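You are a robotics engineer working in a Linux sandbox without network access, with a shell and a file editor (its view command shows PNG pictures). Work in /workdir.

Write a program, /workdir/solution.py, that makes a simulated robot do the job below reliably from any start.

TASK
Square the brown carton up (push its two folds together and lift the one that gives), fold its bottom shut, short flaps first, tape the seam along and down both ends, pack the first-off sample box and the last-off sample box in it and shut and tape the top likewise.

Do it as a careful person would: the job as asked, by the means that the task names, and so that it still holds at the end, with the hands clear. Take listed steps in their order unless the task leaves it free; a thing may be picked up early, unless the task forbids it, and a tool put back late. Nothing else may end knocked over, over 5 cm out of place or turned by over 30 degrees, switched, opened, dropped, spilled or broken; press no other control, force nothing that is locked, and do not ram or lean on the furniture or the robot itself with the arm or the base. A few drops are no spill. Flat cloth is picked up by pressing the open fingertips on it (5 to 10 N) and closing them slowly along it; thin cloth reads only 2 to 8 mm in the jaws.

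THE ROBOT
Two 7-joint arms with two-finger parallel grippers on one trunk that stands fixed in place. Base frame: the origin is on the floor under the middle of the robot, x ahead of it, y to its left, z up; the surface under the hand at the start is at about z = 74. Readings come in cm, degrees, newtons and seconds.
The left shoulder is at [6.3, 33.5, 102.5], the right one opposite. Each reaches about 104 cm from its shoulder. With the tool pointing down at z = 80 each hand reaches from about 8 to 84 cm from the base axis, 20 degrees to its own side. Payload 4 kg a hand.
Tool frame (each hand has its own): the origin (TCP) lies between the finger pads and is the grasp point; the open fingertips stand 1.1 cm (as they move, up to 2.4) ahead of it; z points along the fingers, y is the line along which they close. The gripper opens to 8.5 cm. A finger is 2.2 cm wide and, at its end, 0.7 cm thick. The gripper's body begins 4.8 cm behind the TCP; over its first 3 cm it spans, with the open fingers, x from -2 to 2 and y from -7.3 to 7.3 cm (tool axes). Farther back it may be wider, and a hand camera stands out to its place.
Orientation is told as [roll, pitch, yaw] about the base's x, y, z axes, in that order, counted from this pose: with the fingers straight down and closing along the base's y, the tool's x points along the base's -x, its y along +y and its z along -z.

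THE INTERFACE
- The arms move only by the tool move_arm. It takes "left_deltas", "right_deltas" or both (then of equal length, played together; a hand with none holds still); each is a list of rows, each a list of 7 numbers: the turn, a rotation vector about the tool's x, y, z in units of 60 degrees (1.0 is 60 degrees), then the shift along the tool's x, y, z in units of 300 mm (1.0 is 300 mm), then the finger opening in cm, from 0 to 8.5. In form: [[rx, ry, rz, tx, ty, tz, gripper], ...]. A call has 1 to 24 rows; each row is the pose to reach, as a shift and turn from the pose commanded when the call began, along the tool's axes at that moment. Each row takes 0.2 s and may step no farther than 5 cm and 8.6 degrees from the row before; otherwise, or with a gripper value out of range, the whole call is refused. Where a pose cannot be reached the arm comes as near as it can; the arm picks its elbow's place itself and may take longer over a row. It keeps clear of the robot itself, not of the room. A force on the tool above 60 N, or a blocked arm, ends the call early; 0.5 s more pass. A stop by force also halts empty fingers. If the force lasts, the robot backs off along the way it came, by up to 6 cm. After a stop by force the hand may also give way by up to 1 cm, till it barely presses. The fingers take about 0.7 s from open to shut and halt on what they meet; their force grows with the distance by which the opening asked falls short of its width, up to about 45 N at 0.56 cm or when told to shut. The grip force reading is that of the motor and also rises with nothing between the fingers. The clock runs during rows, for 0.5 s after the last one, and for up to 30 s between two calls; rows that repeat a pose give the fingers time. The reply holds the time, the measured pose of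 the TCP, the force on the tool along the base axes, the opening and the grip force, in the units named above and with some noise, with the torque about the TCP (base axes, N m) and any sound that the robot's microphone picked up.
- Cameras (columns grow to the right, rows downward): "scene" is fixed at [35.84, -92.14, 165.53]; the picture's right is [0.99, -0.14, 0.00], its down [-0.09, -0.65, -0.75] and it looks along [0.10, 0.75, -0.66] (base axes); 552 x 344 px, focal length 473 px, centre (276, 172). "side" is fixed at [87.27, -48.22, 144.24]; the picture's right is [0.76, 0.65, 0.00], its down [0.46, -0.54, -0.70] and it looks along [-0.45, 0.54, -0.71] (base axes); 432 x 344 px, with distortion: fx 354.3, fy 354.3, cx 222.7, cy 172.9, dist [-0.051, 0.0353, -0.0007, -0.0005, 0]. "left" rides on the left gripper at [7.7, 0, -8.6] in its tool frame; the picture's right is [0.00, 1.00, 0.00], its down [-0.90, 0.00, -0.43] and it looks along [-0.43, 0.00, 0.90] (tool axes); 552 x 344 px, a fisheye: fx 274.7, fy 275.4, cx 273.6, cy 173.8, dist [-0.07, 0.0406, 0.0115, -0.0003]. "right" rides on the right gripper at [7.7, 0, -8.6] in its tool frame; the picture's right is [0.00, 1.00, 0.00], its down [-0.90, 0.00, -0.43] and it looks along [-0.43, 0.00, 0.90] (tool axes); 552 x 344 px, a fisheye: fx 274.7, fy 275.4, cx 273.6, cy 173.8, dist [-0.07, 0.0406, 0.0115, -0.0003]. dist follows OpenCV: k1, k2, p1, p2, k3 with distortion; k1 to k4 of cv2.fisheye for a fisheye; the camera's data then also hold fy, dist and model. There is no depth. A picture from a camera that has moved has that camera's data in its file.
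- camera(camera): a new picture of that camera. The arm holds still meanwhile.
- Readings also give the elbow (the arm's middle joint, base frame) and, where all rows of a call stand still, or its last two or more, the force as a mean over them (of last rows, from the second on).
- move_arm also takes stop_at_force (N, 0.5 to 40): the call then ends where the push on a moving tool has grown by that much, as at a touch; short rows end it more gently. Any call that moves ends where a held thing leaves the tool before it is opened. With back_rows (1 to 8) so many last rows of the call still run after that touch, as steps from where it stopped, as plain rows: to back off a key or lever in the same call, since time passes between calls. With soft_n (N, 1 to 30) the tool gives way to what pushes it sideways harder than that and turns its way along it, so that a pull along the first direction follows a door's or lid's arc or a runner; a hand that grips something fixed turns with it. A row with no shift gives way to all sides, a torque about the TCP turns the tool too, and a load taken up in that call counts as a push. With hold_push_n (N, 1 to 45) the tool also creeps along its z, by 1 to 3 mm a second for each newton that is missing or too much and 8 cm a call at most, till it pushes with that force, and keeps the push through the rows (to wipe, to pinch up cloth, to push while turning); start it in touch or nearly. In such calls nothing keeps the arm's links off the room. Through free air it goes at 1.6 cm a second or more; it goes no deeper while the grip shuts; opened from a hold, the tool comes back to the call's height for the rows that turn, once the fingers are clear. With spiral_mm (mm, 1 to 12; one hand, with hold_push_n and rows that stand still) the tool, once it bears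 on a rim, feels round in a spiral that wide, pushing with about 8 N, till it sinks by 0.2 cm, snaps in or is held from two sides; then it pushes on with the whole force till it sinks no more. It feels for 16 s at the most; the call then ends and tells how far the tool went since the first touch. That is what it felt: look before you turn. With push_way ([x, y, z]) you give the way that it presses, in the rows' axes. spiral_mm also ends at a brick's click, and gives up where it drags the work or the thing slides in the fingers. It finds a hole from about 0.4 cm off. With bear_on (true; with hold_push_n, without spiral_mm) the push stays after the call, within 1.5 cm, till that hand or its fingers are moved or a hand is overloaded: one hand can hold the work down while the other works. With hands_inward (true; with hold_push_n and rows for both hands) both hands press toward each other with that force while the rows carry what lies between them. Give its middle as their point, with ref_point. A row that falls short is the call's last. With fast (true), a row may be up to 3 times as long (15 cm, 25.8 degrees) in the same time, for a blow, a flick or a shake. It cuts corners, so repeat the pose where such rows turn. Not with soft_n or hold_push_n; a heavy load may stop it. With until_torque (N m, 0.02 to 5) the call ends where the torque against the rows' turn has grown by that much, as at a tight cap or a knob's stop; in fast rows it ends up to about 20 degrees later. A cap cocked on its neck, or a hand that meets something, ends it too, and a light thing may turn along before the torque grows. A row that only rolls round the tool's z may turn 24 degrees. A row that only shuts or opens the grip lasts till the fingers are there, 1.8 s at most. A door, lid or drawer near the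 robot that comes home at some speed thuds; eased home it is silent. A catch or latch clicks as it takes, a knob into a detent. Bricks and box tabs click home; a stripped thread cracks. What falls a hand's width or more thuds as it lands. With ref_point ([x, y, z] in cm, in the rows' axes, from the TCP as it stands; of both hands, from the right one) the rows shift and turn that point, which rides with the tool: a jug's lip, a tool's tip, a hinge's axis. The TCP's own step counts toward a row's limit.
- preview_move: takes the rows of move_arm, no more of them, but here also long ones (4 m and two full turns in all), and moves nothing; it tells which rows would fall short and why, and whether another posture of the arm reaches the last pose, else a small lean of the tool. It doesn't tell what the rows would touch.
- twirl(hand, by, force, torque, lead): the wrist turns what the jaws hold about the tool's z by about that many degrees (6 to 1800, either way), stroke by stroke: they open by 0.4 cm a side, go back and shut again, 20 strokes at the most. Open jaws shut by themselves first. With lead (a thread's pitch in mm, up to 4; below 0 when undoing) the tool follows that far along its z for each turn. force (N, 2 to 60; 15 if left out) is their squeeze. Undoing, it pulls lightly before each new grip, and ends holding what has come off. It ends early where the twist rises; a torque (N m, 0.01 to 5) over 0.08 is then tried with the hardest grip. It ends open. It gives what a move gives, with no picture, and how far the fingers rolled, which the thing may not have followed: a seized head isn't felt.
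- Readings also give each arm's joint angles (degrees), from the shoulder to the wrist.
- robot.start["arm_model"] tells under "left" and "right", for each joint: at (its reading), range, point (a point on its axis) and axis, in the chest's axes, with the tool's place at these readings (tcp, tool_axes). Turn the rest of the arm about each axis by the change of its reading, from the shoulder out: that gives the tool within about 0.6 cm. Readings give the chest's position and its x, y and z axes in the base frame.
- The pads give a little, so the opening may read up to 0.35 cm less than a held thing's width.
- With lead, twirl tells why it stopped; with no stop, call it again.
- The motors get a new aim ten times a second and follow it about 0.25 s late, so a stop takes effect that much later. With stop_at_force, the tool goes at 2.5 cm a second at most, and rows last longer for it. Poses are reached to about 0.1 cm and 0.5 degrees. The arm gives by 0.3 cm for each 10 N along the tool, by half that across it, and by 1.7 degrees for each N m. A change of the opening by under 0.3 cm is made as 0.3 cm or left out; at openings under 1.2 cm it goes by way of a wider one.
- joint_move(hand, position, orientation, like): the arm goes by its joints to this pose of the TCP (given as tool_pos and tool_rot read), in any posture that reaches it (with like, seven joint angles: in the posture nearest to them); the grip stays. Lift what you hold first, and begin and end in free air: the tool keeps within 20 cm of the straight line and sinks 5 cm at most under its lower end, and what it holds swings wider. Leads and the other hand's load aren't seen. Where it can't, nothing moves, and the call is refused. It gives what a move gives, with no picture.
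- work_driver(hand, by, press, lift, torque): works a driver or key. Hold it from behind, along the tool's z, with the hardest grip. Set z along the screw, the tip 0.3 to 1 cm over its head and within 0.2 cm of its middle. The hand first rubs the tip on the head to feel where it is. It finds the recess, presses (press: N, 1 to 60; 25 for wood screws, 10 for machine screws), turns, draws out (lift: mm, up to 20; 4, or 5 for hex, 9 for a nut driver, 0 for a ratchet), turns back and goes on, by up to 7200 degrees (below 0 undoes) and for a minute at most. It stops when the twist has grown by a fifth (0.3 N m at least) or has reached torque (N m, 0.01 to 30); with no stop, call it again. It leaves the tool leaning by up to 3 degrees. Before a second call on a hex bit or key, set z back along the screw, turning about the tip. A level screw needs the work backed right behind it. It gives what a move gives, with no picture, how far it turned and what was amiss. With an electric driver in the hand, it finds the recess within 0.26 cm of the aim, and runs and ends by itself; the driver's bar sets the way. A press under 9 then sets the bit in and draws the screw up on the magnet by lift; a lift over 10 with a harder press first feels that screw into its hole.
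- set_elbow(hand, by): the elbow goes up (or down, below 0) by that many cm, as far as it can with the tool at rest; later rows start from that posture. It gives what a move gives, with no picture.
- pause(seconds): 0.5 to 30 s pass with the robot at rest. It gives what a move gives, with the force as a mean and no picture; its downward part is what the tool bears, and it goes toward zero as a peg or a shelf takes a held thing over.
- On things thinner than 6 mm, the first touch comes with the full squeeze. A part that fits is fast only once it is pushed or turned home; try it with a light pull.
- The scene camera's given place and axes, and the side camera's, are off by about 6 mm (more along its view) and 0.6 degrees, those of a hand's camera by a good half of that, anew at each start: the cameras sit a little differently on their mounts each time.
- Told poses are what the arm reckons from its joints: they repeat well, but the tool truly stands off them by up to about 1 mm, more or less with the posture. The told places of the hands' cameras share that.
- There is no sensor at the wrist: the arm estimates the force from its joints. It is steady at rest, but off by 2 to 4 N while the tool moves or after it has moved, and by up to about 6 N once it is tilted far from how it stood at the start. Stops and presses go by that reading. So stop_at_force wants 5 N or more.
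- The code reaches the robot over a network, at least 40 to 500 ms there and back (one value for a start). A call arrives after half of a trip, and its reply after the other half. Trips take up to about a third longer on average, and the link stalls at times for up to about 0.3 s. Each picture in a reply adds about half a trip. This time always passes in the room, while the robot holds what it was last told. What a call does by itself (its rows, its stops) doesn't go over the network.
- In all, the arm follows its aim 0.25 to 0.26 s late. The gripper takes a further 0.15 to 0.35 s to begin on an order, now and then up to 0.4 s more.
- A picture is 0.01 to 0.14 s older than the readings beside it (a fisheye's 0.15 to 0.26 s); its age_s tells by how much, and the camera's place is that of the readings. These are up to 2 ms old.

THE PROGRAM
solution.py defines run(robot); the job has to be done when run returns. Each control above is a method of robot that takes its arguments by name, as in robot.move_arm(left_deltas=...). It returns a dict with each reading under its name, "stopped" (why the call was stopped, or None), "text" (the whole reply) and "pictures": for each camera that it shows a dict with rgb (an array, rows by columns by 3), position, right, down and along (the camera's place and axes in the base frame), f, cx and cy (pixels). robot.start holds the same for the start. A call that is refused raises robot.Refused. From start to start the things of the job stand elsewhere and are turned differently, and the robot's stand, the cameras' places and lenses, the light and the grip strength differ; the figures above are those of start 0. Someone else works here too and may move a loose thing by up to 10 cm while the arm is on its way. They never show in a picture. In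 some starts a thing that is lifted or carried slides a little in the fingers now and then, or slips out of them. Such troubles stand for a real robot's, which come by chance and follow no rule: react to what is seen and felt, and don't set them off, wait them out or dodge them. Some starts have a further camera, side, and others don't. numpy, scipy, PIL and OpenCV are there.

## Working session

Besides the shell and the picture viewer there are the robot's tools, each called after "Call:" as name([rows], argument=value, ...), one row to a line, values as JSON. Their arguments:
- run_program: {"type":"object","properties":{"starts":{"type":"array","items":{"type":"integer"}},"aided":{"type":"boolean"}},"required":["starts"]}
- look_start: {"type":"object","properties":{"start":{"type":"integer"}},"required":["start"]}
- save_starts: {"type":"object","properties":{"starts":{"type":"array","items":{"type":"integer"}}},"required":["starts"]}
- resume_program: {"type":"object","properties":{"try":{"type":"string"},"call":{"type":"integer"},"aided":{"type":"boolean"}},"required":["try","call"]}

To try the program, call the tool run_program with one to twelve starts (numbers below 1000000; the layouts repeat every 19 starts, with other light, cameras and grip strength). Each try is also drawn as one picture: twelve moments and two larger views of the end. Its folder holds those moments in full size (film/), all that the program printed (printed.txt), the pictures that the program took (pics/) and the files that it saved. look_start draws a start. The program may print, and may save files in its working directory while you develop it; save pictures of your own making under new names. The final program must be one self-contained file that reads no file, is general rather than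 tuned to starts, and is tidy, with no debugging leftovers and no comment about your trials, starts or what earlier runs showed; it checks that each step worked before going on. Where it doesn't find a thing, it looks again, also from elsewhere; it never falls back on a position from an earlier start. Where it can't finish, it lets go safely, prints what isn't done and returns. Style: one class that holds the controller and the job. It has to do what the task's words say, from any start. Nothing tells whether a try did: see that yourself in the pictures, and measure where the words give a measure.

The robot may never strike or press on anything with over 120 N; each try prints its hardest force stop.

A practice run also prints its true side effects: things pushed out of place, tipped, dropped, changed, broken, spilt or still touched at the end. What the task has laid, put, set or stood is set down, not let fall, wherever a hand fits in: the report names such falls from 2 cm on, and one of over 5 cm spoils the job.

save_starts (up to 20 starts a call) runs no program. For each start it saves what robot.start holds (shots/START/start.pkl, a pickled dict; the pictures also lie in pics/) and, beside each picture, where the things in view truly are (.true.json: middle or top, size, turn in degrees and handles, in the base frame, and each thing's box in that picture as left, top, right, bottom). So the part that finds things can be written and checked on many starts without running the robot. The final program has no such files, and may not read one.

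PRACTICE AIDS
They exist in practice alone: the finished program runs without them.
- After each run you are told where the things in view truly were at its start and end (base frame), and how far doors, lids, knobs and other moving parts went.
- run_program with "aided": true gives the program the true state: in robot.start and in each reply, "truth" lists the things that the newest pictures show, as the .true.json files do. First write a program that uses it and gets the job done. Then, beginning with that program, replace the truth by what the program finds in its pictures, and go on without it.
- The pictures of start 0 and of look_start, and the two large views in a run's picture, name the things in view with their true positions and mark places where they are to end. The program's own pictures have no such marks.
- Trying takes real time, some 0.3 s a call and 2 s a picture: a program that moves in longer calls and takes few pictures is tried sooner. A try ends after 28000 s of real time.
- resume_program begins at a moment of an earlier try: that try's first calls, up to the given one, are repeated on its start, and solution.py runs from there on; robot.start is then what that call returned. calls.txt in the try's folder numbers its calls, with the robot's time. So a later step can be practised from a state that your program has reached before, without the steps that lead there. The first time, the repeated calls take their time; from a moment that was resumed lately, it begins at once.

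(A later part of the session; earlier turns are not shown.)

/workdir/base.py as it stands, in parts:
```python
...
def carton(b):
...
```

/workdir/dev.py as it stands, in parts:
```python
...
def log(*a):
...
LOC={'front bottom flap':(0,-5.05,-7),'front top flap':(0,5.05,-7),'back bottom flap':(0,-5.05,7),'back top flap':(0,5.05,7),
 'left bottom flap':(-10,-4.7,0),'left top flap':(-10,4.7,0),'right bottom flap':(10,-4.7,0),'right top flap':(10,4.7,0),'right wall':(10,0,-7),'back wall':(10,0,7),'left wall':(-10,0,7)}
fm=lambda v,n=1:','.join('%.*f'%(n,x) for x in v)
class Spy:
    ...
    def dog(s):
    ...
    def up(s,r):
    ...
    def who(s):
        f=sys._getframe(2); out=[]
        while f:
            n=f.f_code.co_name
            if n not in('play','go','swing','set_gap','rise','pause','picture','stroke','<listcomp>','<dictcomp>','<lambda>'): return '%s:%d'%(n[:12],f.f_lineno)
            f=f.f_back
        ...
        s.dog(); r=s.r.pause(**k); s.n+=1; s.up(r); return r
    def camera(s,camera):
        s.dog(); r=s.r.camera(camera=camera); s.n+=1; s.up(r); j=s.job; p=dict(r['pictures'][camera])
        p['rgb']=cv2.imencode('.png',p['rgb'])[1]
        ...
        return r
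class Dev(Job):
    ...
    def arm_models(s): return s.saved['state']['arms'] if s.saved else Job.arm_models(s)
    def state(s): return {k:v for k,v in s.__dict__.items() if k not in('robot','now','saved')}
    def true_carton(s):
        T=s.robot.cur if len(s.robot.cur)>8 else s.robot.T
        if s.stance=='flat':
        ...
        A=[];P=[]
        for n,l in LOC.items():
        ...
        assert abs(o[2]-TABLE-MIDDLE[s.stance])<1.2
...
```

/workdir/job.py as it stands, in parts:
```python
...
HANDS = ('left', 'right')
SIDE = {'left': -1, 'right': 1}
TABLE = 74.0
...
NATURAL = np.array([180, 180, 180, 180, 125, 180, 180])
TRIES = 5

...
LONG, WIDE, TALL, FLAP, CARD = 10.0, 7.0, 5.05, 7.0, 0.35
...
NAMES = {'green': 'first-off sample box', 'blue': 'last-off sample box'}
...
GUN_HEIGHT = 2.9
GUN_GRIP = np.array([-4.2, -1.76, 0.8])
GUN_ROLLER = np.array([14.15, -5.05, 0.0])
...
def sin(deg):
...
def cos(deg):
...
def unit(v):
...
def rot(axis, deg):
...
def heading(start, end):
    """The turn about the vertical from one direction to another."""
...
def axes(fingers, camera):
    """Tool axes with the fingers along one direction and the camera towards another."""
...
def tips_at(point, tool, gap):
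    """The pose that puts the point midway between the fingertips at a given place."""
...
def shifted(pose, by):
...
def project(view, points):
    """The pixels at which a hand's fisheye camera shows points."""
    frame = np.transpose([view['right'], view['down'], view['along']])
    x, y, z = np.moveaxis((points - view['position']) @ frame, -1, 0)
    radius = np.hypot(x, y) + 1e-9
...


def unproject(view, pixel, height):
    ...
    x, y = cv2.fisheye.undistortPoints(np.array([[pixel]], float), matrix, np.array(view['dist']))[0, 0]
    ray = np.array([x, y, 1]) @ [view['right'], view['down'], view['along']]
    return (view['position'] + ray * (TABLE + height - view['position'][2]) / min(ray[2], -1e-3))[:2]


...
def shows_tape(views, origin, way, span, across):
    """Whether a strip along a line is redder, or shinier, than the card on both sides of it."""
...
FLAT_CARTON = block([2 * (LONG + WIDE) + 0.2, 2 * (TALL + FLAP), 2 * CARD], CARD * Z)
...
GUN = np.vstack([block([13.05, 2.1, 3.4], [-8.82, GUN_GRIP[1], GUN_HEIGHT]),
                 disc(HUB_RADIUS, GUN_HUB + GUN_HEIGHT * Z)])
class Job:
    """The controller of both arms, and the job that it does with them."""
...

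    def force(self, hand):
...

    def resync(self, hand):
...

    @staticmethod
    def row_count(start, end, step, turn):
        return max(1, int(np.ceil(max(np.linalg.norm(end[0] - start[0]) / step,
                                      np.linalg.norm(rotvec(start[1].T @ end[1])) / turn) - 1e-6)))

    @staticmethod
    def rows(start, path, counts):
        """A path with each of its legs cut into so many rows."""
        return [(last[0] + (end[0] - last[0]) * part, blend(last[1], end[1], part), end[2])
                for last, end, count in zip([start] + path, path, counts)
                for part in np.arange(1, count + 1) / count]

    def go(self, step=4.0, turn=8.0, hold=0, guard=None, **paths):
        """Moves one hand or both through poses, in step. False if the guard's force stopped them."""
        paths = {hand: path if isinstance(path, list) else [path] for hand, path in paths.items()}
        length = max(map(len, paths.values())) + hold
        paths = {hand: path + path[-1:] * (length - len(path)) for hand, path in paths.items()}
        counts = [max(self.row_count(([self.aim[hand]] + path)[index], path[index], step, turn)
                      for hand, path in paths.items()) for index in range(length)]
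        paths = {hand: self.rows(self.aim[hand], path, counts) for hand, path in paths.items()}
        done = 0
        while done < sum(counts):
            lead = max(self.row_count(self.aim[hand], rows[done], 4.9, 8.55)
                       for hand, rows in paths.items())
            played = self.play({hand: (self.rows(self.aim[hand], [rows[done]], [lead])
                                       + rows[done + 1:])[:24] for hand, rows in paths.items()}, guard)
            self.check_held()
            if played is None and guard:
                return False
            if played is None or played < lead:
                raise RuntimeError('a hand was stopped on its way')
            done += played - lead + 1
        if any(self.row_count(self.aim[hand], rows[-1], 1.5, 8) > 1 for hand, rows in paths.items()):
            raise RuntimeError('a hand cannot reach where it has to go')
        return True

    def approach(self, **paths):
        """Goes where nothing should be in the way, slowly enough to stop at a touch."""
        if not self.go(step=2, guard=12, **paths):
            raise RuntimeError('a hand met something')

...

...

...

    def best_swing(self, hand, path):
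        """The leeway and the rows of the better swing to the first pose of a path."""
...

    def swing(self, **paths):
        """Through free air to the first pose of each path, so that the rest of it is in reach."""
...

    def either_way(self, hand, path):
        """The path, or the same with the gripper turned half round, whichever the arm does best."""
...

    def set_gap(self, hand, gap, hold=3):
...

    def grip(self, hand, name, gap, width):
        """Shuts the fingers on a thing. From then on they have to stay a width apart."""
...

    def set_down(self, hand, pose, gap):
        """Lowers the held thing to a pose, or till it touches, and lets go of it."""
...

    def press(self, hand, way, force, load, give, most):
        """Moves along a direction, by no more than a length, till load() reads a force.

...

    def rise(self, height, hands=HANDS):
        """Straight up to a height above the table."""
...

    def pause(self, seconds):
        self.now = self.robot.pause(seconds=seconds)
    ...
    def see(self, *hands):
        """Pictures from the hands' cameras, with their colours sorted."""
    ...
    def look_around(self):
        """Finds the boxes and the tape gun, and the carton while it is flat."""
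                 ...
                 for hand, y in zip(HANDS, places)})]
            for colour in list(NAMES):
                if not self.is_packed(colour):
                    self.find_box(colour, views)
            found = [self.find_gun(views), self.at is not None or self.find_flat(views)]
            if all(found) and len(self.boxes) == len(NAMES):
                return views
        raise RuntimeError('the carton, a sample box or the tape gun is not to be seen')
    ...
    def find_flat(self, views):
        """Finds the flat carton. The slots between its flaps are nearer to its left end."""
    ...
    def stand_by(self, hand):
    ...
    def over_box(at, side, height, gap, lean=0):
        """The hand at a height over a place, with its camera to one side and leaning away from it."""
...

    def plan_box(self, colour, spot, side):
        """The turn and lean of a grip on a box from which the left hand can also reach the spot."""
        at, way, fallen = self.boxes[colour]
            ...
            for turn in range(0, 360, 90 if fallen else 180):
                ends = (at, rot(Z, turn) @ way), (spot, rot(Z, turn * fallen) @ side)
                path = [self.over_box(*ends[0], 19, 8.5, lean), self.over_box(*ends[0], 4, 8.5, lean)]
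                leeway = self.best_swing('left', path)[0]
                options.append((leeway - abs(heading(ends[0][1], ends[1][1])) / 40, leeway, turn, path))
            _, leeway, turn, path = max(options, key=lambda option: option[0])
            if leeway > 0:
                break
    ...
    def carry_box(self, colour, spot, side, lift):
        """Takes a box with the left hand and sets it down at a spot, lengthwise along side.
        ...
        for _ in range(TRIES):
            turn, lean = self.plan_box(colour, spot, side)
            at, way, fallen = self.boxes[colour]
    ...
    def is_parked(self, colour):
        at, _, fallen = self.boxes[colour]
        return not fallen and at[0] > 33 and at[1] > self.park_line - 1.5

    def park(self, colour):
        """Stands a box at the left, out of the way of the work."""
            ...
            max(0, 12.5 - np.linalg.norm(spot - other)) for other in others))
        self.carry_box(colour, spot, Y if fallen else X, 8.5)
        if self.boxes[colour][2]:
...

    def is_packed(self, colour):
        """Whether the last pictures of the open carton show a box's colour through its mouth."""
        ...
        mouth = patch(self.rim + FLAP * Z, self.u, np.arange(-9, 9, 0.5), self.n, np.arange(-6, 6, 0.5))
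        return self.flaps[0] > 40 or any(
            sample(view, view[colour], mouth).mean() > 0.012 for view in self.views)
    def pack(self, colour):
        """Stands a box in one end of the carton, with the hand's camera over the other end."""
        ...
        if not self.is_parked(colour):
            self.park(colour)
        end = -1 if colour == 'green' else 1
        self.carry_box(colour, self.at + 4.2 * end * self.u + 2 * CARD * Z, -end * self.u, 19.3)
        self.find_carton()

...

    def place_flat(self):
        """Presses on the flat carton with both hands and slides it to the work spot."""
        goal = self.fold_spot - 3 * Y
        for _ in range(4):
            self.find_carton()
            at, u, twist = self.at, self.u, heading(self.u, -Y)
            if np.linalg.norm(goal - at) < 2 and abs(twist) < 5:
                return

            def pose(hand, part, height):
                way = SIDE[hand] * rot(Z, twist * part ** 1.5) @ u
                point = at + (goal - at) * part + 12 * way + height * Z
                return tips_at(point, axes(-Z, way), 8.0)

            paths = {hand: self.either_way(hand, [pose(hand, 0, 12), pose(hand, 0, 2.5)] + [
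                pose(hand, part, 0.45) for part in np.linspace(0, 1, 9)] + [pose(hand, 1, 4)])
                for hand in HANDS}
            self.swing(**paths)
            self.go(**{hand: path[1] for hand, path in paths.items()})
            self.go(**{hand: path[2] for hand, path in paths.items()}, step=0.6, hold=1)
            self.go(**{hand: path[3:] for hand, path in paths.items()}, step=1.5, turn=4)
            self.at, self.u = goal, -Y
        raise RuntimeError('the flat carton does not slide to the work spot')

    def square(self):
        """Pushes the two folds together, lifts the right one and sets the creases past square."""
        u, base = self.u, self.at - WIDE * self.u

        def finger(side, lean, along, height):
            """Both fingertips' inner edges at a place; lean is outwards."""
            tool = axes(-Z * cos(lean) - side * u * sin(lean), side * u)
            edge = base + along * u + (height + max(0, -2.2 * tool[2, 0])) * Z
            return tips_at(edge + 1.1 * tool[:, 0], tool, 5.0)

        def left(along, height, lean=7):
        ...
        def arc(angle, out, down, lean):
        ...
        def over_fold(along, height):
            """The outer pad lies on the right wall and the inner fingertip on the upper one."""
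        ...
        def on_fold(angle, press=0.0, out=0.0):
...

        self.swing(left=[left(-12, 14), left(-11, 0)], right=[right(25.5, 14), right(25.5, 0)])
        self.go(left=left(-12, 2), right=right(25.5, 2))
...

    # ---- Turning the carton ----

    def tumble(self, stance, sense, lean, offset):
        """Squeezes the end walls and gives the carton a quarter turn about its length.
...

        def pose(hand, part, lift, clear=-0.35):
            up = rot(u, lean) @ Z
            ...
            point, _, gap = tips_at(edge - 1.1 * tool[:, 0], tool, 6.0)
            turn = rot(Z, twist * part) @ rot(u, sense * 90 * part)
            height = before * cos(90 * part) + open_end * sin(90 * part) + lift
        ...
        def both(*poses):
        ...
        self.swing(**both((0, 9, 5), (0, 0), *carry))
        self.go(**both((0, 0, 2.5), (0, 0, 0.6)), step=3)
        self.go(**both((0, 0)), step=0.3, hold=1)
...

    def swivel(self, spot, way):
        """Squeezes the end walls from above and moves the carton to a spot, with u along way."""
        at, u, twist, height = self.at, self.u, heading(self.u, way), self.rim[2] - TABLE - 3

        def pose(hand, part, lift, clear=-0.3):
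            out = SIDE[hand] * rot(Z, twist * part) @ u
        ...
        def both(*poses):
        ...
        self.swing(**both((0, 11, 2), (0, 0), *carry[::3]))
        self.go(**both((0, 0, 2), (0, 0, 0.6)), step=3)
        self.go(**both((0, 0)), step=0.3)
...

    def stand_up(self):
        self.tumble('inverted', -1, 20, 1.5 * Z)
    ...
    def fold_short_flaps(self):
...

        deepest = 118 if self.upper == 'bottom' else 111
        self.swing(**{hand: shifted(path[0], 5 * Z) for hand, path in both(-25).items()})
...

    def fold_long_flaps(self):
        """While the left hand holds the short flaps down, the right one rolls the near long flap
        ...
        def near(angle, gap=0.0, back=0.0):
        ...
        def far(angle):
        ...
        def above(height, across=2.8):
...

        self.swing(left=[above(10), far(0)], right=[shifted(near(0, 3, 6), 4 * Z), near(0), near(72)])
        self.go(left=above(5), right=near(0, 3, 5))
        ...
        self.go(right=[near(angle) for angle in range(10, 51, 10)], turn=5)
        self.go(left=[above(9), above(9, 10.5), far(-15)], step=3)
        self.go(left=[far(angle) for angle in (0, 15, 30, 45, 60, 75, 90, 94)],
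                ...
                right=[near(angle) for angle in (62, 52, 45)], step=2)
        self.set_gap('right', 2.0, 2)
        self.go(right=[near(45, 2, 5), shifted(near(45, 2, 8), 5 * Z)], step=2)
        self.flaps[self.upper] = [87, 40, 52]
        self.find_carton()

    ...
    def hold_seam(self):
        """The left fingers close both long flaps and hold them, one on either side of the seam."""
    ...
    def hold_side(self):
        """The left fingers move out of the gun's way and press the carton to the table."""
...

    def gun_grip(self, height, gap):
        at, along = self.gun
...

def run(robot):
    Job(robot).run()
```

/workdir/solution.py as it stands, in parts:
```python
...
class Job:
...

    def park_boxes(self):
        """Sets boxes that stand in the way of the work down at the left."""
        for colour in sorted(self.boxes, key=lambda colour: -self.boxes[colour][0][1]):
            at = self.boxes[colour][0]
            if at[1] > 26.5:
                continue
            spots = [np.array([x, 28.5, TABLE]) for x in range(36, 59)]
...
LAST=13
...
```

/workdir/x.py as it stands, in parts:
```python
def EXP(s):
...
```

```bash
cd /workdir && python3 - <<'E'
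s=open('job.py').read()
def rep(a,b,n=1):
    global s
    assert s.count(a)>=1,a
    if n: assert s.count(a)==n,(a,s.count(a))
    s=s.replace(a,b)
def between(a,b,new):
    global s
    i=s.index(a); j=s.index(b,i); s=s[:i]+new+s[j:]
rep("TRIES = 5","TRIES = 6")
rep("""            for colour in list(NAMES):
                if not self.is_packed(colour):
                    self.find_box(colour, views)
            found = [self.find_gun(views), self.at is not None or self.find_flat(views)]
            if all(found) and len(self.boxes) == len(NAMES):
                return views""","""            if (all(self.is_packed(colour) or self.find_box(colour, views) for colour in NAMES)
                    and self.find_gun(views) and (self.stance != 'flat' or self.find_flat(views))):
                return views""")
rep("at[0] > 33 and","at[0] > 35 and")
rep("return self.flaps[0] > 40 or any(","return max(self.flaps) > 40 or any(")
rep("self.carry_box(colour, spot, Y if fallen else X, 8.5)","self.carry_box(colour, spot, Y if fallen else X, 8.5 if self.stance == 'flat' else 19.3)")
rep("""            self.park(colour)
        end =""","""            self.park(colour)
            self.find_carton()
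            self.stand_by('right')
        end =""")
rep("""                ends = (at, rot(Z, turn) @ way), (spot, rot(Z, turn * fallen) @ side)
                path = [self.over_box(*ends[0], 19, 8.5, lean), self.over_box(*ends[0], 4, 8.5, lean)]
                leeway = self.best_swing('left', path)[0]
                options.append((leeway - abs(heading(ends[0][1], ends[1][1])) / 40, leeway, turn, path))
            _, leeway, turn, path = max(options, key=lambda option: option[0])
""","""                toward = rot(Z, turn) @ way
                leeway = self.best_swing(
                    'left', [self.over_box(at, toward, height, 8.5, lean) for height in (19, 4)])[0]
                crowded = self.stance != 'flat' and np.linalg.norm(at + 10 * toward - self.at) < 16
                twist = abs(heading(toward, rot(Z, turn * fallen) @ side))
                options.append((leeway - twist / 40 - 15 * crowded, leeway, turn))
            _, leeway, turn = max(options)
""")
rep('''    def plan_box(self, colour, spot, side):
        """The turn and lean of a grip on a box from which the left hand can also reach the spot."""''','''    def plan_box(self, colour, side):
        """The turn and lean with which the left hand best grips a box."""''')
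rep("self.plan_box(colour, spot, side)","self.plan_box(colour, side)")
rep('''    def is_packed(self, colour):''','''    def park_boxes(self):
        for colour in NAMES:
            if not self.is_parked(colour):
                self.park(colour)

    def is_packed(self, colour):''')

between("    def place_flat(self):","        def finger(side",'''    def place_flat(self):
        """Presses on the flat carton with both hands and slides it to the work spot."""
        goal = self.fold_spot - 3 * Y
        for _ in range(TRIES):
            self.find_carton()
            at, twist = self.at, heading(self.u, -Y)
            if np.linalg.norm(goal - at) < 2 and abs(twist) < 5:
                return
            u = self.u if abs(twist) < 90 else -self.u
            twist = np.clip(heading(-Y, u) + twist, -92, 92) - heading(-Y, u)

            def pose(hand, part, height):
                way = SIDE[hand] * rot(Z, twist * part ** 1.5) @ u
                point = at + (goal - at) * part + 12 * way + height * Z
                return tips_at(point, axes(-Z, way), 8.0)

            paths = {hand: self.either_way(hand, [pose(hand, 0, 12), pose(hand, 0, 2.5)] + [
                pose(hand, part, 0.45) for part in np.linspace(0, 1, 9)] + [pose(hand, 1, 4)])
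                for hand in HANDS}
            self.swing(**paths)
            self.approach(**{hand: path[1] for hand, path in paths.items()})
            self.go(**{hand: path[2] for hand, path in paths.items()}, step=0.6, hold=1)
            self.go(**{hand: path[3:] for hand, path in paths.items()}, step=1.5, turn=4)
            self.at, self.u = goal, rot(Z, twist) @ self.u
        raise RuntimeError('the flat carton does not slide to the work spot')

    def square(self):
        """Pushes the two folds together, lifts the right one and sets the creases past square."""
        if self.stance == 'flat':
            self.place_flat()
        u, base = self.u, self.at - WIDE * cos(self.corner) * self.u

''')
between("        self.swing(left=[left(-12, 14), left(-11, 0)]","    # ---- Turning the carton",'''        if self.stance == 'flat':
            self.swing(left=[left(-12, 14), left(-11, 0)], right=[right(25.5, 14), right(25.5, 0)])
            self.approach(left=left(-12, 2), right=right(25.5, 2))
            self.go(left=[left(-12, -0.05), left(-9.6, -0.05)],
                    right=[right(25.5, 0.15), right(23.5, 0.15)], step=1)
            self.stance = 'lying'
            self.go(left=[left(-9.4, -0.05), left(-7.3, -0.05)],
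                    right=[right(23.3, 2), right(21.2, 2)], step=0.3, hold=2)
            self.go(left=left(-9.4, 0.05), right=right(23, 3), step=0.5)
            self.go(left=[left(-9.4, 0.05)] * 4 + [left(-9.9, 0.15, 30)],
                    right=[arc(angle, -0.6, 0.5, -6) for angle in (20, 30, 40, 50)]
                    + [arc(angle, 0, 1.5, 0) for angle in (60, 70, 80, 90)], step=1.5)
            self.go(right=[arc(angle, 0.5, 1.5, 0) for angle in (75, 60, 45, 30)]
                    + [right(24, 8, 0), right(24, 13, 0)], step=3)
            start = 30
        else:
            self.swing(left=[left(-12, 16, 30), left(-11, 0, 30)])
            self.approach(left=[left(-11, 2, 30), left(-11, 0.15, 30), left(-9.9, 0.15, 30)])
            start = self.corner - 9
        self.swing(right=[shifted(on_fold(start, 0, 1.5), 7 * Z), on_fold(start), on_fold(130)])
        self.go(right=[on_fold(start, 0, 1.5)] + [on_fold(angle) for angle in np.linspace(start, 90, 5)]
                + [on_fold(90, 0.8)], step=1.5)
        self.go(left=[left(-10.8, 2, 30), left(-11.5, 8, 30), left(-15, 20, 30), left(-28, 22, 20)])
        self.go(right=[on_fold(angle, 0.6) for angle in (100, 110, 120, 127, 132)], step=1)
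        self.pause(7)
        self.go(right=[on_fold(angle, -1.5) for angle in (130, 110, 100, 90, 80)]
                + [over_fold(17, 22)], step=2)
        self.at = base
        self.find_carton()

''')
rep("""        def pose(hand, part, lift, clear=-0.35):""","""        def pose(hand, part, lift, clear=-0.35, back=0):""")
rep("rot(u, sense * 90 * part)","rot(u, sense * 90 * part - back)")
between("        self.go(**both((0, 0, 2.5), (0, 0, 0.6)), step=3)","    def swivel",'''        if sense > 0:
            self.raise_elbows()
        self.approach(**both((0, 0, 2.5), (0, 0, 0.6)))
        self.go(**both((0, 0)), step=0.3, hold=1)
        self.stance = stance
        self.go(**both(*carry), step=2, turn=6)
        self.go(**both((1, -0.1), (1, -0.1), (1, 0, 0.5), (1, 1, 3)), step=0.8)
        # Leaning back first keeps the wrists from turning inside out as they rise.
        back = max(0, lean + sense * 90 + 5)
        self.go(**both((1, 2, 3, back), (1, 12, 6, back)))
        self.at, self.u = self.fold_spot, -Y
        self.find_carton()

''')
rep('''    def pause(self, seconds):''','''    def raise_elbows(self):
        for hand in HANDS:
            lacking = TABLE + 43 - self.now[hand + '_elbow'][2]
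            if lacking > 2:
                self.now = self.robot.set_elbow(hand=hand, by=lacking)

    def pause(self, seconds):''')
rep('''        """Squeezes the end walls from above and moves the carton to a spot, with u along way."""
''','''        """Squeezes the end walls from above and moves the carton to a spot, with u along way."""
        if np.linalg.norm(self.at - spot) < 1.5 and self.u @ way > cos(4):
            return
''')
rep("self.go(**both((0, 0, 2), (0, 0, 0.6)), step=3)","self.approach(**both((0, 0, 2), (0, 0, 0.6)))")
between("    def stand_up(self):","    @staticmethod\n    def on_flap",'''    def stand_inverted(self):
        self.tumble('inverted', -1, 20, 1.5 * Z)

    def lay_over(self):
        self.bottom_shut = True
        self.swivel(self.fold_spot, -Y)
        self.tumble('lying', 1, -70, 0 * Z)

    def stand_upright(self):
        self.tumble('upright', 1, -55, 2 * self.n)

    # ---- Folding the flaps ----

''')
between("        deepest = 118","    def fold_long_flaps",'''        deepest = 111 if self.stance == 'upright' else 118
        self.swing(**{hand: shifted(path[0], 5 * Z) for hand, path in both(-25).items()})
        self.approach(**both(-25))
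        self.go(**both(0, 15, 30, 45, 60, 75, 90, 100, deepest), step=1.5)
        self.pause(7)
        self.go(**both(100, 90, 75, 60, 45), step=2)
        self.find_carton()

''')
between("        self.swing(left=[above(10), far(0)]","        self.go(left=[above(9), above(9, 10.5)",'''        start = min(self.flaps[3], 50) if self.flaps[3] > 10 else 0
        self.swing(left=[above(10), far(0)],
                   right=[shifted(near(start, 3, 6), 4 * Z), near(start), near(72)])
        self.approach(left=above(5), right=near(start, 3, 5))
        self.go(left=above(-0.7), step=1.5)
        self.approach(right=near(start, 3))
        self.grip('right', 'flap', 0.0, CARD / 2)
        self.go(right=[near(angle) for angle in np.linspace(start, 50, 6)], turn=5)
''')
rep("""        self.set_gap('right', 2.0, 2)
""","""        del self.held['right']
        self.set_gap('right', 2.0, 2)
""")
rep("""        self.flaps[self.upper] = [87, 40, 52]
""","")
between("    def gun_grip(self","def run(robot):",'''    @staticmethod
    def over_gun(gun, height, gap):
        at, along = gun
        lie = np.column_stack([along, np.cross(Z, along), Z])
        return at + lie @ GUN_GRIP + (GUN_HEIGHT + height) * Z, axes(-Z, along), gap

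    def gun_pose(self, along, height, lean, across=0.0):
        """The hand's pose with the gun's roller at a place by the seam and its handle leaning back."""
        down = self.u * sin(lean) - Z * cos(lean)
        lie = np.column_stack([down, np.cross(self.n, down), self.n])
        roller = self.rim + along * self.u + across * self.n + height * Z
        return roller - lie @ self.roller, axes(-self.n, down), 0.0

    def gun_between(self):
        """The gun hanging clear of everything, between its place and the carton."""
        _, tool, gap = self.gun_pose(0, 0, -5)
        return self.rim + np.array([2, -22, 23]), rot(Z, -15) @ tool, gap

    def gun_place(self, at_end=False):
        """Where the gun belongs: where it was found, but meanwhile clear of the work."""
        at, along = self.gun_home or self.gun
        return at if at_end or at[1] < -41 else np.array([at[0], -46, TABLE]), along

    def gun_lies(self, place, slack=3):
        return np.linalg.norm(self.gun[0] - place[0]) < slack and self.gun[1] @ place[1] > cos(15)

    def look_at_gun(self):
        if not self.find_gun(self.see('right')):
            raise RuntimeError('the tape gun is not where it was')

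    def take_gun(self):
        for _ in range(TRIES):
            gun = self.gun
            self.rise(19, ['right'])
            self.swing(right=[self.over_gun(gun, 16, 4.6), self.over_gun(gun, 0, 4.6)])
            self.look_at_gun()
            if self.gun_lies(gun):
                gun = self.gun
                self.approach(right=self.over_gun(gun, 6, 4.6))
                self.look_at_gun()
                if self.gun_lies(gun, 1):
                    break
        else:
            raise RuntimeError('the tape gun does not stay in place')
        self.approach(right=self.over_gun(gun, 0, 4.6))
        self.grip('right', 'tape gun', 0.0, 1.7)
        self.hub, self.roller = self.find_hub(), GUN_ROLLER - GUN_GRIP
        self.gun_home = self.gun_home or gun
        self.go(right=self.over_gun(gun, 1.5, 0.0), step=0.5)
        self.go(right=self.over_gun(gun, 22, 0.0), step=2.5)

    def lay_gun(self, place):
        self.go(right=[self.over_gun(place, 22, 0.0), self.over_gun(place, 6, 0.0)], turn=6, step=3)
        self.go(right=self.over_gun(place, 1, 0.0), step=1, guard=12)
        self.set_down('right', self.over_gun(place, -0.05, 0.0), 4.6)
        self.go(right=self.over_gun(place, 16, 4.6))
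        self.look_at_gun()

    def move_gun(self, at_end=False):
        self.take_gun()
        self.lay_gun(self.gun_place(at_end))

    def tape(self):
        """Runs one strip up the left end, along the seam and down the right end, and cuts it.

        On the end walls the roller is driven in past the touch, so that the fingers give a
        little and keep it pressed on.
        """
        def stroke(*poses, step=0.6, turn=4):
            self.go(right=[self.gun_pose(*pose) for pose in poses], step=step, turn=turn)

        def twist():
            return np.array(self.now['right_moment']) @ self.n

        def bear(pose, way, force, load, give):
            """Presses the roller on; where it then is tells how the gun sits in the hand."""
            self.press('right', way, force, load, give, 1.8)
            point, tool, _ = self.gun_pose(*pose)
            self.roller = self.roller + (point - self.aim['right'][0]) @ tool * [1, -1, -1]

        self.swivel(self.tape_spot, rot(Z, 210) @ X)
        self.stand_by('right')
        self.hold_seam()
        self.take_gun()
        self.go(right=self.gun_between(), turn=6, step=3)
        stroke((-12, 4, -5, 6), (-13.5, 3, -5), step=3, turn=6)
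        slide = self.find_hub() - self.hub
        if np.linalg.norm(slide) > 0.7:
            raise RuntimeError('the tape gun has slid in the fingers')
        self.roller = self.roller + slide * [1, -1, -1.7]
        stroke((-13, -4, -5), (-13, -4, -5), step=2)
        weight, slack = self.force('right')[2], twist()
        stroke((-11.7, -4, -5), step=0.4)
        bear((-11.35, -4, -5), self.u, 2.5, lambda: (twist() - slack) / 0.18, 0.14)
        stroke((-10.35, -4, -5), step=0.2)
        stroke((-9.95, 0, -5), (-9.95, 0.7, -5), (-9.6, 1.05, -5), (-8, 1.05, -5), step=0.4)
        bear((-8, 1.05, -5), -Z, 7, lambda: self.force('right')[2] - weight, 0.04)
        stroke((-5, 1.05, -2))
        self.hold_side()
        stroke((2, 1.05, 8), (9, 1.05, 8), (10.2, 1, 5), (10.8, 0.5, 0), (11, 0, -8),
               (10.9, -0.6, -18), (10.8, -0.9, -35), (10.7, -1.2, -54))
        stroke((10.1, -1.2, -54), (9.5, -4.2, -54), step=0.3)
        stroke((9.7, -4.2, -50), (10, -4.2, -46), (10.3, -4.2, -42), (10.9, -4.2, -38), turn=2)
        stroke((14, -4.2, -35), (16, 3, -20), step=2)
        self.go(left=shifted(self.aim['left'], 8 * Z - 4 * self.n))
        stroke((14, 4, -5, 12), step=3, turn=6)
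        self.go(right=self.gun_between(), turn=6, step=3)
        self.lay_gun(self.gun_place(self.stance == 'upright'))
        self.find_carton()

    def is_taped(self):
        """Whether the last pictures show shut flaps, and tape on the seam and down both ends."""
        rim, u, n = self.rim, self.u, self.n
        return (min(self.flaps[2:]) > 75
                and shows_tape(self.views, rim + 2 * CARD * Z, u, np.arange(-9, 9.1, 0.5), n)
                and all(shows_tape([view], rim + SIDE[hand] * (LONG + CARD) * u, -Z,
                                   np.arange(1, 3.1, 0.25), n) for hand, view in zip(HANDS, self.views)))

    # ---- The job ----

    def let_go(self):
        """Sets down what the hands hold and draws them back."""
        for hand in reversed(HANDS):
            self.resync(hand)
            name = self.held.get(hand, [None])[0]
            if name == 'tape gun':
                self.go(right=shifted(self.aim[hand], 8 * Z), step=1)
                if self.aim[hand][1][2, 2] > -0.9:
                    self.go(right=self.gun_between(), turn=6, step=3)
                self.lay_gun(self.gun_place())
            elif name in NAMES.values():
                self.set_down(hand, shifted(self.aim[hand], (TABLE + 2 - self.aim[hand][0][2]) * Z), 8.5)
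            else:
                self.held.pop(hand, None)
                self.set_gap(hand, max(self.aim[hand][2], 2.0))
            self.go(step=1, **{hand: shifted(self.aim[hand], 2 * Z - 4 * self.aim[hand][1][:, 2])})
        self.rise(28)

    def attempt(self, name, action, done):
        """Does a step till the pictures show that it is done. After a mishap it looks afresh."""
        upset = False
        for _ in range(TRIES):
            try:
                if upset:
                    self.let_go()
                    if self.stance != 'flat':
                        self.find_carton()
                    self.look_around()
                    upset = False
                if not done():
                    action()
                if done():
                    return True
                print(f'The pictures do not show this as done yet: {name}.')
            except (RuntimeError, self.robot.Refused) as mishap:
                print(f'While trying to {name}: {mishap}.')
                upset = True
        return False

    def steps(self):
        def shutting(end):
            return [(f'fold the short {end} flaps', self.fold_short_flaps, lambda: min(self.flaps[:2]) > 45),
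                    (f'fold the long {end} flaps', self.fold_long_flaps, lambda: min(self.flaps[2:]) > 28),
                    (f'tape the {end}', self.tape, self.is_taped)]

        def packing(colour):
            return f'pack the {NAMES[colour]}', lambda: self.pack(colour), lambda: self.is_packed(colour)

        def standing(stance):
            return lambda: self.stance == stance and self.corner > 72

        gun_aside = 'lay the tape gun aside', self.move_gun, lambda: self.gun_lies(self.gun_place())
        return [
            ('find the things', self.survey, lambda: self.park_line is not None),
            ('move the boxes out of the way', self.park_boxes, lambda: all(map(self.is_parked, NAMES))),
            gun_aside,
            ('square the carton up', self.square, standing('lying')),
            ('stand it on its top flaps', self.stand_inverted, standing('inverted')),
            *shutting('bottom'),
            gun_aside,
            ('lay the carton over', self.lay_over, standing('lying')),
            ('stand it on its bottom', self.stand_upright, standing('upright')),
            packing('green'),
            packing('blue'),
            *shutting('top'),
            ('put the tape gun back', lambda: self.move_gun(True),
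             lambda: self.gun_lies(self.gun_place(True)))]

    def run(self):
        steps = self.steps()
        while steps and self.attempt(*steps[0]):
            del steps[0]
        if not steps:
            print('The carton is packed and taped.')
            return
        try:
            self.let_go()
        except (RuntimeError, self.robot.Refused) as mishap:
            print(f'While letting go: {mishap}.')
        print('Not done: ' + '; '.join(step[0] for step in steps) + '.')


''')
rep("""    frame = np.transpose([view['right'], view['down'], view['along']])
    x, y, z = np.moveaxis((points - view['position']) @ frame, -1, 0)""","""    x, y, z = np.moveaxis((points - view['position']) @ view['frame'], -1, 0)""")
rep("""    ray = np.array([x, y, 1]) @ [view['right'], view['down'], view['along']]""","""    ray = view['frame'] @ [x, y, 1]""")
open('job.py','w').write(s)

d=open('dev.py').read()
d=d.replace("s.n>800","s.n>1500")
d=d.replace("'stroke','<listcomp>'","'stroke','approach','see','see_from','grip','set_down','<listcomp>'")
d=d.replace("""    def camera(s,camera):""","""    def set_elbow(s,**k):
        s.dog(); e=s.job.now[k['hand']+'_elbow']; r=s.r.set_elbow(**k); s.n+=1; s.up(r); log(s.n,'set_elbow',k['hand'],fm(e),'->',fm(r[k['hand']+'_elbow']),fm(r[k['hand']+'_joint angles'],0)); return r
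    def joint_move(s,**k):
        s.dog(); r=s.r.joint_move(**k); s.n+=1; s.up(r); log(s.n,'joint_move',k['hand'],fm(r[k['hand']+'_joint angles'],0)); return r
    def camera(s,camera):""")
d=d.replace("if k not in('robot','now','saved')}","if k not in('robot','now','saved','views')}")
i=d.index("    def true_carton(s):")
d=d[:i]+'''    def carton_error(s):
        T=s.robot.cur
        if s.stance=='flat':
            if 'brown carton' not in T: return ''
            c=T['brown carton']; u=rot(Z,c['yaw'])@X; o=np.array(c['centre'])+7*u
        else:
            A=[l for n,l in LOC.items() if 'brown carton '+n in T]; P=[T['brown carton '+n]['pivot'] for n in LOC if 'brown carton '+n in T]
            if len(A)<4: return ''
            A=np.array(A,float); P=np.array(P); M=Rotation.align_vectors(P-P.mean(0),A-A.mean(0))[0].as_matrix(); o=P.mean(0)-M@A.mean(0); u=unit(M[:,0]*[1,1,0])
        return 'err %s %.1f'%(fm((s.at-o)[:2],2),heading(u,s.u))
    def thing_error(s,n,at,way,m):
        t=s.robot.cur.get(n)
        return 'err %s %.1f tilt %d'%(fm((at-t['centre'])[:2],2),(heading(rot(Z,t['yaw'])@X,way)+m/2)%m-m/2,t['tilt']) if t else ''
    def find_carton(s):
        Job.find_carton(s); log('   #carton',s.robot.n,s.stance,fm(s.at[:2]),'%.0f'%heading(X,s.u),'W%.0f'%s.corner,fm(s.flaps,0),'q%.2f'%Q[0],s.carton_error())
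    def find_box(s,c,v):
        r=Job.find_box(s,c,v); b=s.boxes.get(c); log('   #box',s.robot.n,c,r,*([fm(b[0][:2]),b[2],s.thing_error(NAMES[c],b[0],b[1],180)] if r else [])); return r
    def find_gun(s,v):
        r=Job.find_gun(s,v); log('   #gun',s.robot.n,r,'q%.2f'%Q[0],*([fm(s.gun[0][:2]),s.thing_error('red tape gun',*s.gun,360)] if r else [])); return r
    def find_hub(s):
        h=Job.find_hub(s); t=s.robot.cur.get('red tape gun'); p,R=s.pose('right')
        log('   #hub',s.robot.n,fm(h,2),'q%.2f'%Q[0],s.now['right_grasp_force'],fm(R.T@(t['centre']-p)) if t else ''); return h
    def survey(s):
        Job.survey(s); log('   #survey',fm(s.fold_spot[:2]),fm(s.tape_spot[:2]),s.park_line,fm(s.mount['left'],2),fm(s.mount['right'],2))
    def run(s):
        steps=s.steps()
        def keep(i): pickle.dump(dict(step=i,calls=s.robot.n,state=s.state(),T=s.robot.T,t=s.now['t']),open('state%d.pk'%i,'wb'))
        try:
            if s.saved and s.saved['step'] is None: return EXP(s)
            if s.saved and s.stance!='flat': s.find_carton()
            for i in range(s.saved['step'] if s.saved else 0,min(len(steps),LAST+1)):
                keep(i); log('==',i,steps[i][0],'call',s.robot.n,time.strftime('%T'))
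                if not s.attempt(*steps[i]): log('== GAVE UP'); return s.let_go()
            keep(i+1); log('== end call',s.robot.n)
        except BaseException: log('== FAIL',traceback.format_exc()[-700:])
Q=[0]; _fit=fit
def fit(*a):
    r=_fit(*a); Q[0]=r[1]; return r
_print=print
def print(*a): _print(*a); log('   ??',*a)
def run(robot): Dev(robot).run()
'''
open('dev.py','w').write(d)
E
python3 -m pyflakes job.py 2>/dev/null; python3 -c "
exec(open('/workdir/job.py').read()); print(FLAT_CARTON.shape,GUN.shape)"; awk 'length>104' job.py | wc -l
./mk.py 4
```

```text
(6, 16, 3) (7, 16, 3)
7
16:38:08
```

```bash
cd /workdir && wc -l job.py dev.py mk.py sm.sh L.sh && cat mk.py sm.sh L.sh && cat dev.py
```

```text
 1238 job.py
  102 dev.py
   15 mk.py
    3 sm.sh
    4 L.sh
 1362 total
#!/usr/bin/env python3
# mk.py last [rundir step|pNNN ...] [+aid] [+x]  -> solution.py (dev build); several (rundir, moment) pairs allowed
import sys,base64,pickle,glob,time
a=[x for x in sys.argv[1:] if x[0]!='+']; ex=[x[1:]+'.py' for x in sys.argv[1:] if x[0]=='+']
st={}
for run,m in zip(a[1::2],a[2::2]):
    d=glob.glob('/workdir/runs/%s*'%run)[0]
    if m[0]=='p':
        p=pickle.load(open(glob.glob(f'{d}/{m}_*.pkl')[0],'rb')); S=dict(step=None,calls=int(m[1:]),state=p['state'],T=p['truth'])
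    else:
        S=pickle.load(open(f'{d}/state{m}.pk','rb'))
    if 't' not in S: S['t']=[float(l.split()[1]) for l in open(d+'/calls.txt') if l.split()[0]==str(S['calls'])][0]
    st[S['t']]=base64.b64encode(pickle.dumps(S)).decode(); print('resume',d[9:],'call',S['calls'])
src=''.join(open('/workdir/'+f).read() for f in ['job.py','dev.py']+ex)+f'\nLAST={a[0]}\nSTATE={st!r}\n'
compile(src,'s','exec'); open('/workdir/solution.py','w').write(src); print(time.strftime('%T'))
#!/bin/bash
# summary of a batch: sm.sh 031
for d in runs/$1_*; do echo "--- ${d#runs/}"; grep -E '@@|>>|#roller|Error|^ *(raise|assert)|not done|^== end|\?\?' $d/log.txt | grep -v 'heard: rip[, rip]*$' | grep -v 'heard: snap$' | sed -e 's/; the commanded pose is now the measured one//; s/(1 is at the shoulder)//; s/, approached as far as the arm can//; s/rip[, ]*/r/g; s/^ *//' | cut -c1-${2:-150} | head -${3:-14}; echo "   flips: $(grep -c "!q" $d/log.txt)"; done
L () 
{ 
    awk -v a=$2 -v b=$3 '($1>=a && $1<=b) || ($1==">>" && $2>=a && $2<=b)' runs/$1/log.txt | sed -e 's/ B[-0-9,]* T[-0-9,]*//; s/ M[-0-9.]*//g' | cut -c1-${4:-170}
}

import pickle, sys, base64, traceback, time
_LOG=[]
def log(*a):
    if not _LOG: _LOG.append(open('log.txt','w'))
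    _LOG[0].write(' '.join(map(str,a))+'\n'); _LOG[0].flush()
LOC={'front bottom flap':(0,-5.05,-7),'front top flap':(0,5.05,-7),'back bottom flap':(0,-5.05,7),'back top flap':(0,5.05,7),
 'left bottom flap':(-10,-4.7,0),'left top flap':(-10,4.7,0),'right bottom flap':(10,-4.7,0),'right top flap':(10,4.7,0),'right wall':(10,0,-7),'back wall':(10,0,7),'left wall':(-10,0,7)}
fm=lambda v,n=1:','.join('%.*f'%(n,x) for x in v)
class Spy:
    def __init__(s,robot,job,n):
        s.r=robot; s.job=job; s.n=n; s.start=robot.start; s.Refused=robot.Refused; s.T={}; s.cur={}; s.up(robot.start)
    def dog(s):
        if s.n>1500: raise KeyboardInterrupt('watchdog')
    def up(s,r):
        s.cur={t['name']:t for t in r.get('truth',[])}
        for n in('red tape gun','first-off sample box','last-off sample box','leaflet'):
            if n in s.cur and n in s.T:
                a,b=s.T[n],s.cur[n]; d=np.linalg.norm(np.subtract(a['centre'],b['centre']))
                if (d>.4 or abs(a['tilt']-b['tilt'])>3) and (b['centre'][2]<78 or n=='leaflet') and (a['centre'][2]<78 or b['tilt']>3 or n=='leaflet'): log('   @@',s.n,n,a['centre'],a['yaw'],'->',b['centre'],b['yaw'],b['tilt'])
        s.T.update(s.cur)
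    def who(s):
        f=sys._getframe(2); out=[]
        while f:
            n=f.f_code.co_name
            if n not in('play','go','swing','set_gap','rise','pause','picture','stroke','approach','see','see_from','grip','set_down','<listcomp>','<dictcomp>','<lambda>'): return '%s:%d'%(n[:12],f.f_lineno)
            f=f.f_back
    def angs(s):
        T=s.cur; c=T.get('brown carton')
        if not c: return ''
        g=lambda n:('%.0f'%T['brown carton '+n]['now'] if 'brown carton '+n in T else '-')
        w=[T['brown carton '+n]['now'] for n in('right wall','left wall') if 'brown carton '+n in T]+[180-T['brown carton '+n]['now'] for n in('back wall',) if 'brown carton '+n in T]
        return '|C %s y%.0f t%s W%s B%s T%s'%(fm(c['centre']),c['yaw'],c['tilt'],'%.0f'%w[0] if w else '-',*[','.join(g(n+' '+e+' flap') for n in('left','right','front','back')) for e in('bottom','top')])
    def move_arm(s,**k):
        s.dog(); r=s.r.move_arm(**k); s.n+=1; s.up(r); w=s.who()
        hs=[h for h in HANDS if h+'_deltas' in k]
        log(s.n,w,'t%.0f'%r['t'],*['|%s %s F%s g%.2f M%.2f'%(h[0],fm(r[h+'_tool_pos']),fm(r[h+'_contact_force'],0),r[h+'_finger_gap'],np.array(r[h+'_moment'])@s.job.n) for h in hs],s.angs(),'||',*[h[0]+' '+fm(r[h+'_joint angles'],0) for h in hs])
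        ex=[l for l in r['text'].split('\n') if l and not l.startswith(('t:','stops so far','left_','right_','chest','left joints allow','right joints allow'))]
        if ex: log('   >>',s.n,w,' / '.join(ex)[:260])
        for h in hs:
            q=np.array(r[h+'_joint angles']); lim=s.job.arms[h]['range']
            if min((q-lim[:,0]).min(),(lim[:,1]-q).min())<3 or abs(q[4])>120: log('   !q',s.n,w,h,fm(q,0))
        return r
    def pause(s,**k):
        s.dog(); r=s.r.pause(**k); s.n+=1; s.up(r); return r
    def set_elbow(s,**k):
        s.dog(); e=s.job.now[k['hand']+'_elbow']; r=s.r.set_elbow(**k); s.n+=1; s.up(r); log(s.n,'set_elbow',k['hand'],fm(e),'->',fm(r[k['hand']+'_elbow']),fm(r[k['hand']+'_joint angles'],0)); return r
    def joint_move(s,**k):
        s.dog(); r=s.r.joint_move(**k); s.n+=1; s.up(r); log(s.n,'joint_move',k['hand'],fm(r[k['hand']+'_joint angles'],0)); return r
    def camera(s,camera):
        s.dog(); r=s.r.camera(camera=camera); s.n+=1; s.up(r); j=s.job; p=dict(r['pictures'][camera])
        p['rgb']=cv2.imencode('.png',p['rgb'])[1]
        pickle.dump(dict(pic=p,truth=dict(s.T),seen=list(s.cur),who=s.who(),hand=camera,now={k:v for k,v in j.now.items() if k not in('pictures','truth')},state=j.state()),open('p%03d_%s.pkl'%(s.n,camera),'wb'))
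        return r
class Dev(Job):
    def __init__(s,robot):
        st=pickle.loads(base64.b64decode(STATE[min(STATE,key=lambda t:abs(t-robot.start.get('t',0)))])) if STATE else None
        s.saved=st; spy=Spy(robot,s,st['calls'] if st else 0); Job.__init__(s,spy)
        if st: s.__dict__.update(st['state']); spy.T={**st['T'],**spy.T}
    def arm_models(s): return s.saved['state']['arms'] if s.saved else Job.arm_models(s)
    def state(s): return {k:v for k,v in s.__dict__.items() if k not in('robot','now','saved','views')}
    def carton_error(s):
        T=s.robot.cur
        if s.stance=='flat':
            if 'brown carton' not in T: return ''
            c=T['brown carton']; u=rot(Z,c['yaw'])@X; o=np.array(c['centre'])+7*u
        else:
            A=[l for n,l in LOC.items() if 'brown carton '+n in T]; P=[T['brown carton '+n]['pivot'] for n in LOC if 'brown carton '+n in T]
            if len(A)<4: return ''
            A=np.array(A,float); P=np.array(P); M=Rotation.align_vectors(P-P.mean(0),A-A.mean(0))[0].as_matrix(); o=P.mean(0)-M@A.mean(0); u=unit(M[:,0]*[1,1,0])
        return 'err %s %.1f'%(fm((s.at-o)[:2],2),heading(u,s.u))
    def thing_error(s,n,at,way,m):
        t=s.robot.cur.get(n)
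        return 'err %s %.1f tilt %d'%(fm((at-t['centre'])[:2],2),(heading(rot(Z,t['yaw'])@X,way)+m/2)%m-m/2,t['tilt']) if t else ''
    def find_carton(s):
        Job.find_carton(s); log('   #carton',s.robot.n,s.stance,fm(s.at[:2]),'%.0f'%heading(X,s.u),'W%.0f'%s.corner,fm(s.flaps,0),'q%.2f'%Q[0],s.carton_error())
    def find_box(s,c,v):
        r=Job.find_box(s,c,v); b=s.boxes.get(c); log('   #box',s.robot.n,c,r,*([fm(b[0][:2]),b[2],s.thing_error(NAMES[c],b[0],b[1],180)] if r else [])); return r
    def find_gun(s,v):
        r=Job.find_gun(s,v); log('   #gun',s.robot.n,r,'q%.2f'%Q[0],*([fm(s.gun[0][:2]),s.thing_error('red tape gun',*s.gun,360)] if r else [])); return r
    def find_hub(s):
        h=Job.find_hub(s); t=s.robot.cur.get('red tape gun'); p,R=s.pose('right')
        log('   #hub',s.robot.n,fm(h,2),'q%.2f'%Q[0],s.now['right_grasp_force'],fm(R.T@(t['centre']-p)) if t else ''); return h
    def survey(s):
        Job.survey(s); log('   #survey',fm(s.fold_spot[:2]),fm(s.tape_spot[:2]),s.park_line,fm(s.mount['left'],2),fm(s.mount['right'],2))
    def run(s):
        steps=s.steps()
        def keep(i): pickle.dump(dict(step=i,calls=s.robot.n,state=s.state(),T=s.robot.T,t=s.now['t']),open('state%d.pk'%i,'wb'))
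        try:
            if s.saved and s.saved['step'] is None: return EXP(s)
            if s.saved and s.stance!='flat': s.find_carton()
            for i in range(s.saved['step'] if s.saved else 0,min(len(steps),LAST+1)):
                keep(i); log('==',i,steps[i][0],'call',s.robot.n,time.strftime('%T'))
                if not s.attempt(*steps[i]): log('== GAVE UP'); return s.let_go()
            keep(i+1); log('== end call',s.robot.n)
        except BaseException: log('== FAIL',traceback.format_exc()[-700:])
Q=[0]; _fit=fit
def fit(*a):
    r=_fit(*a); Q[0]=r[1]; return r
_print=print
def print(*a): _print(*a); log('   ??',*a)
def run(robot): Dev(robot).run()
```

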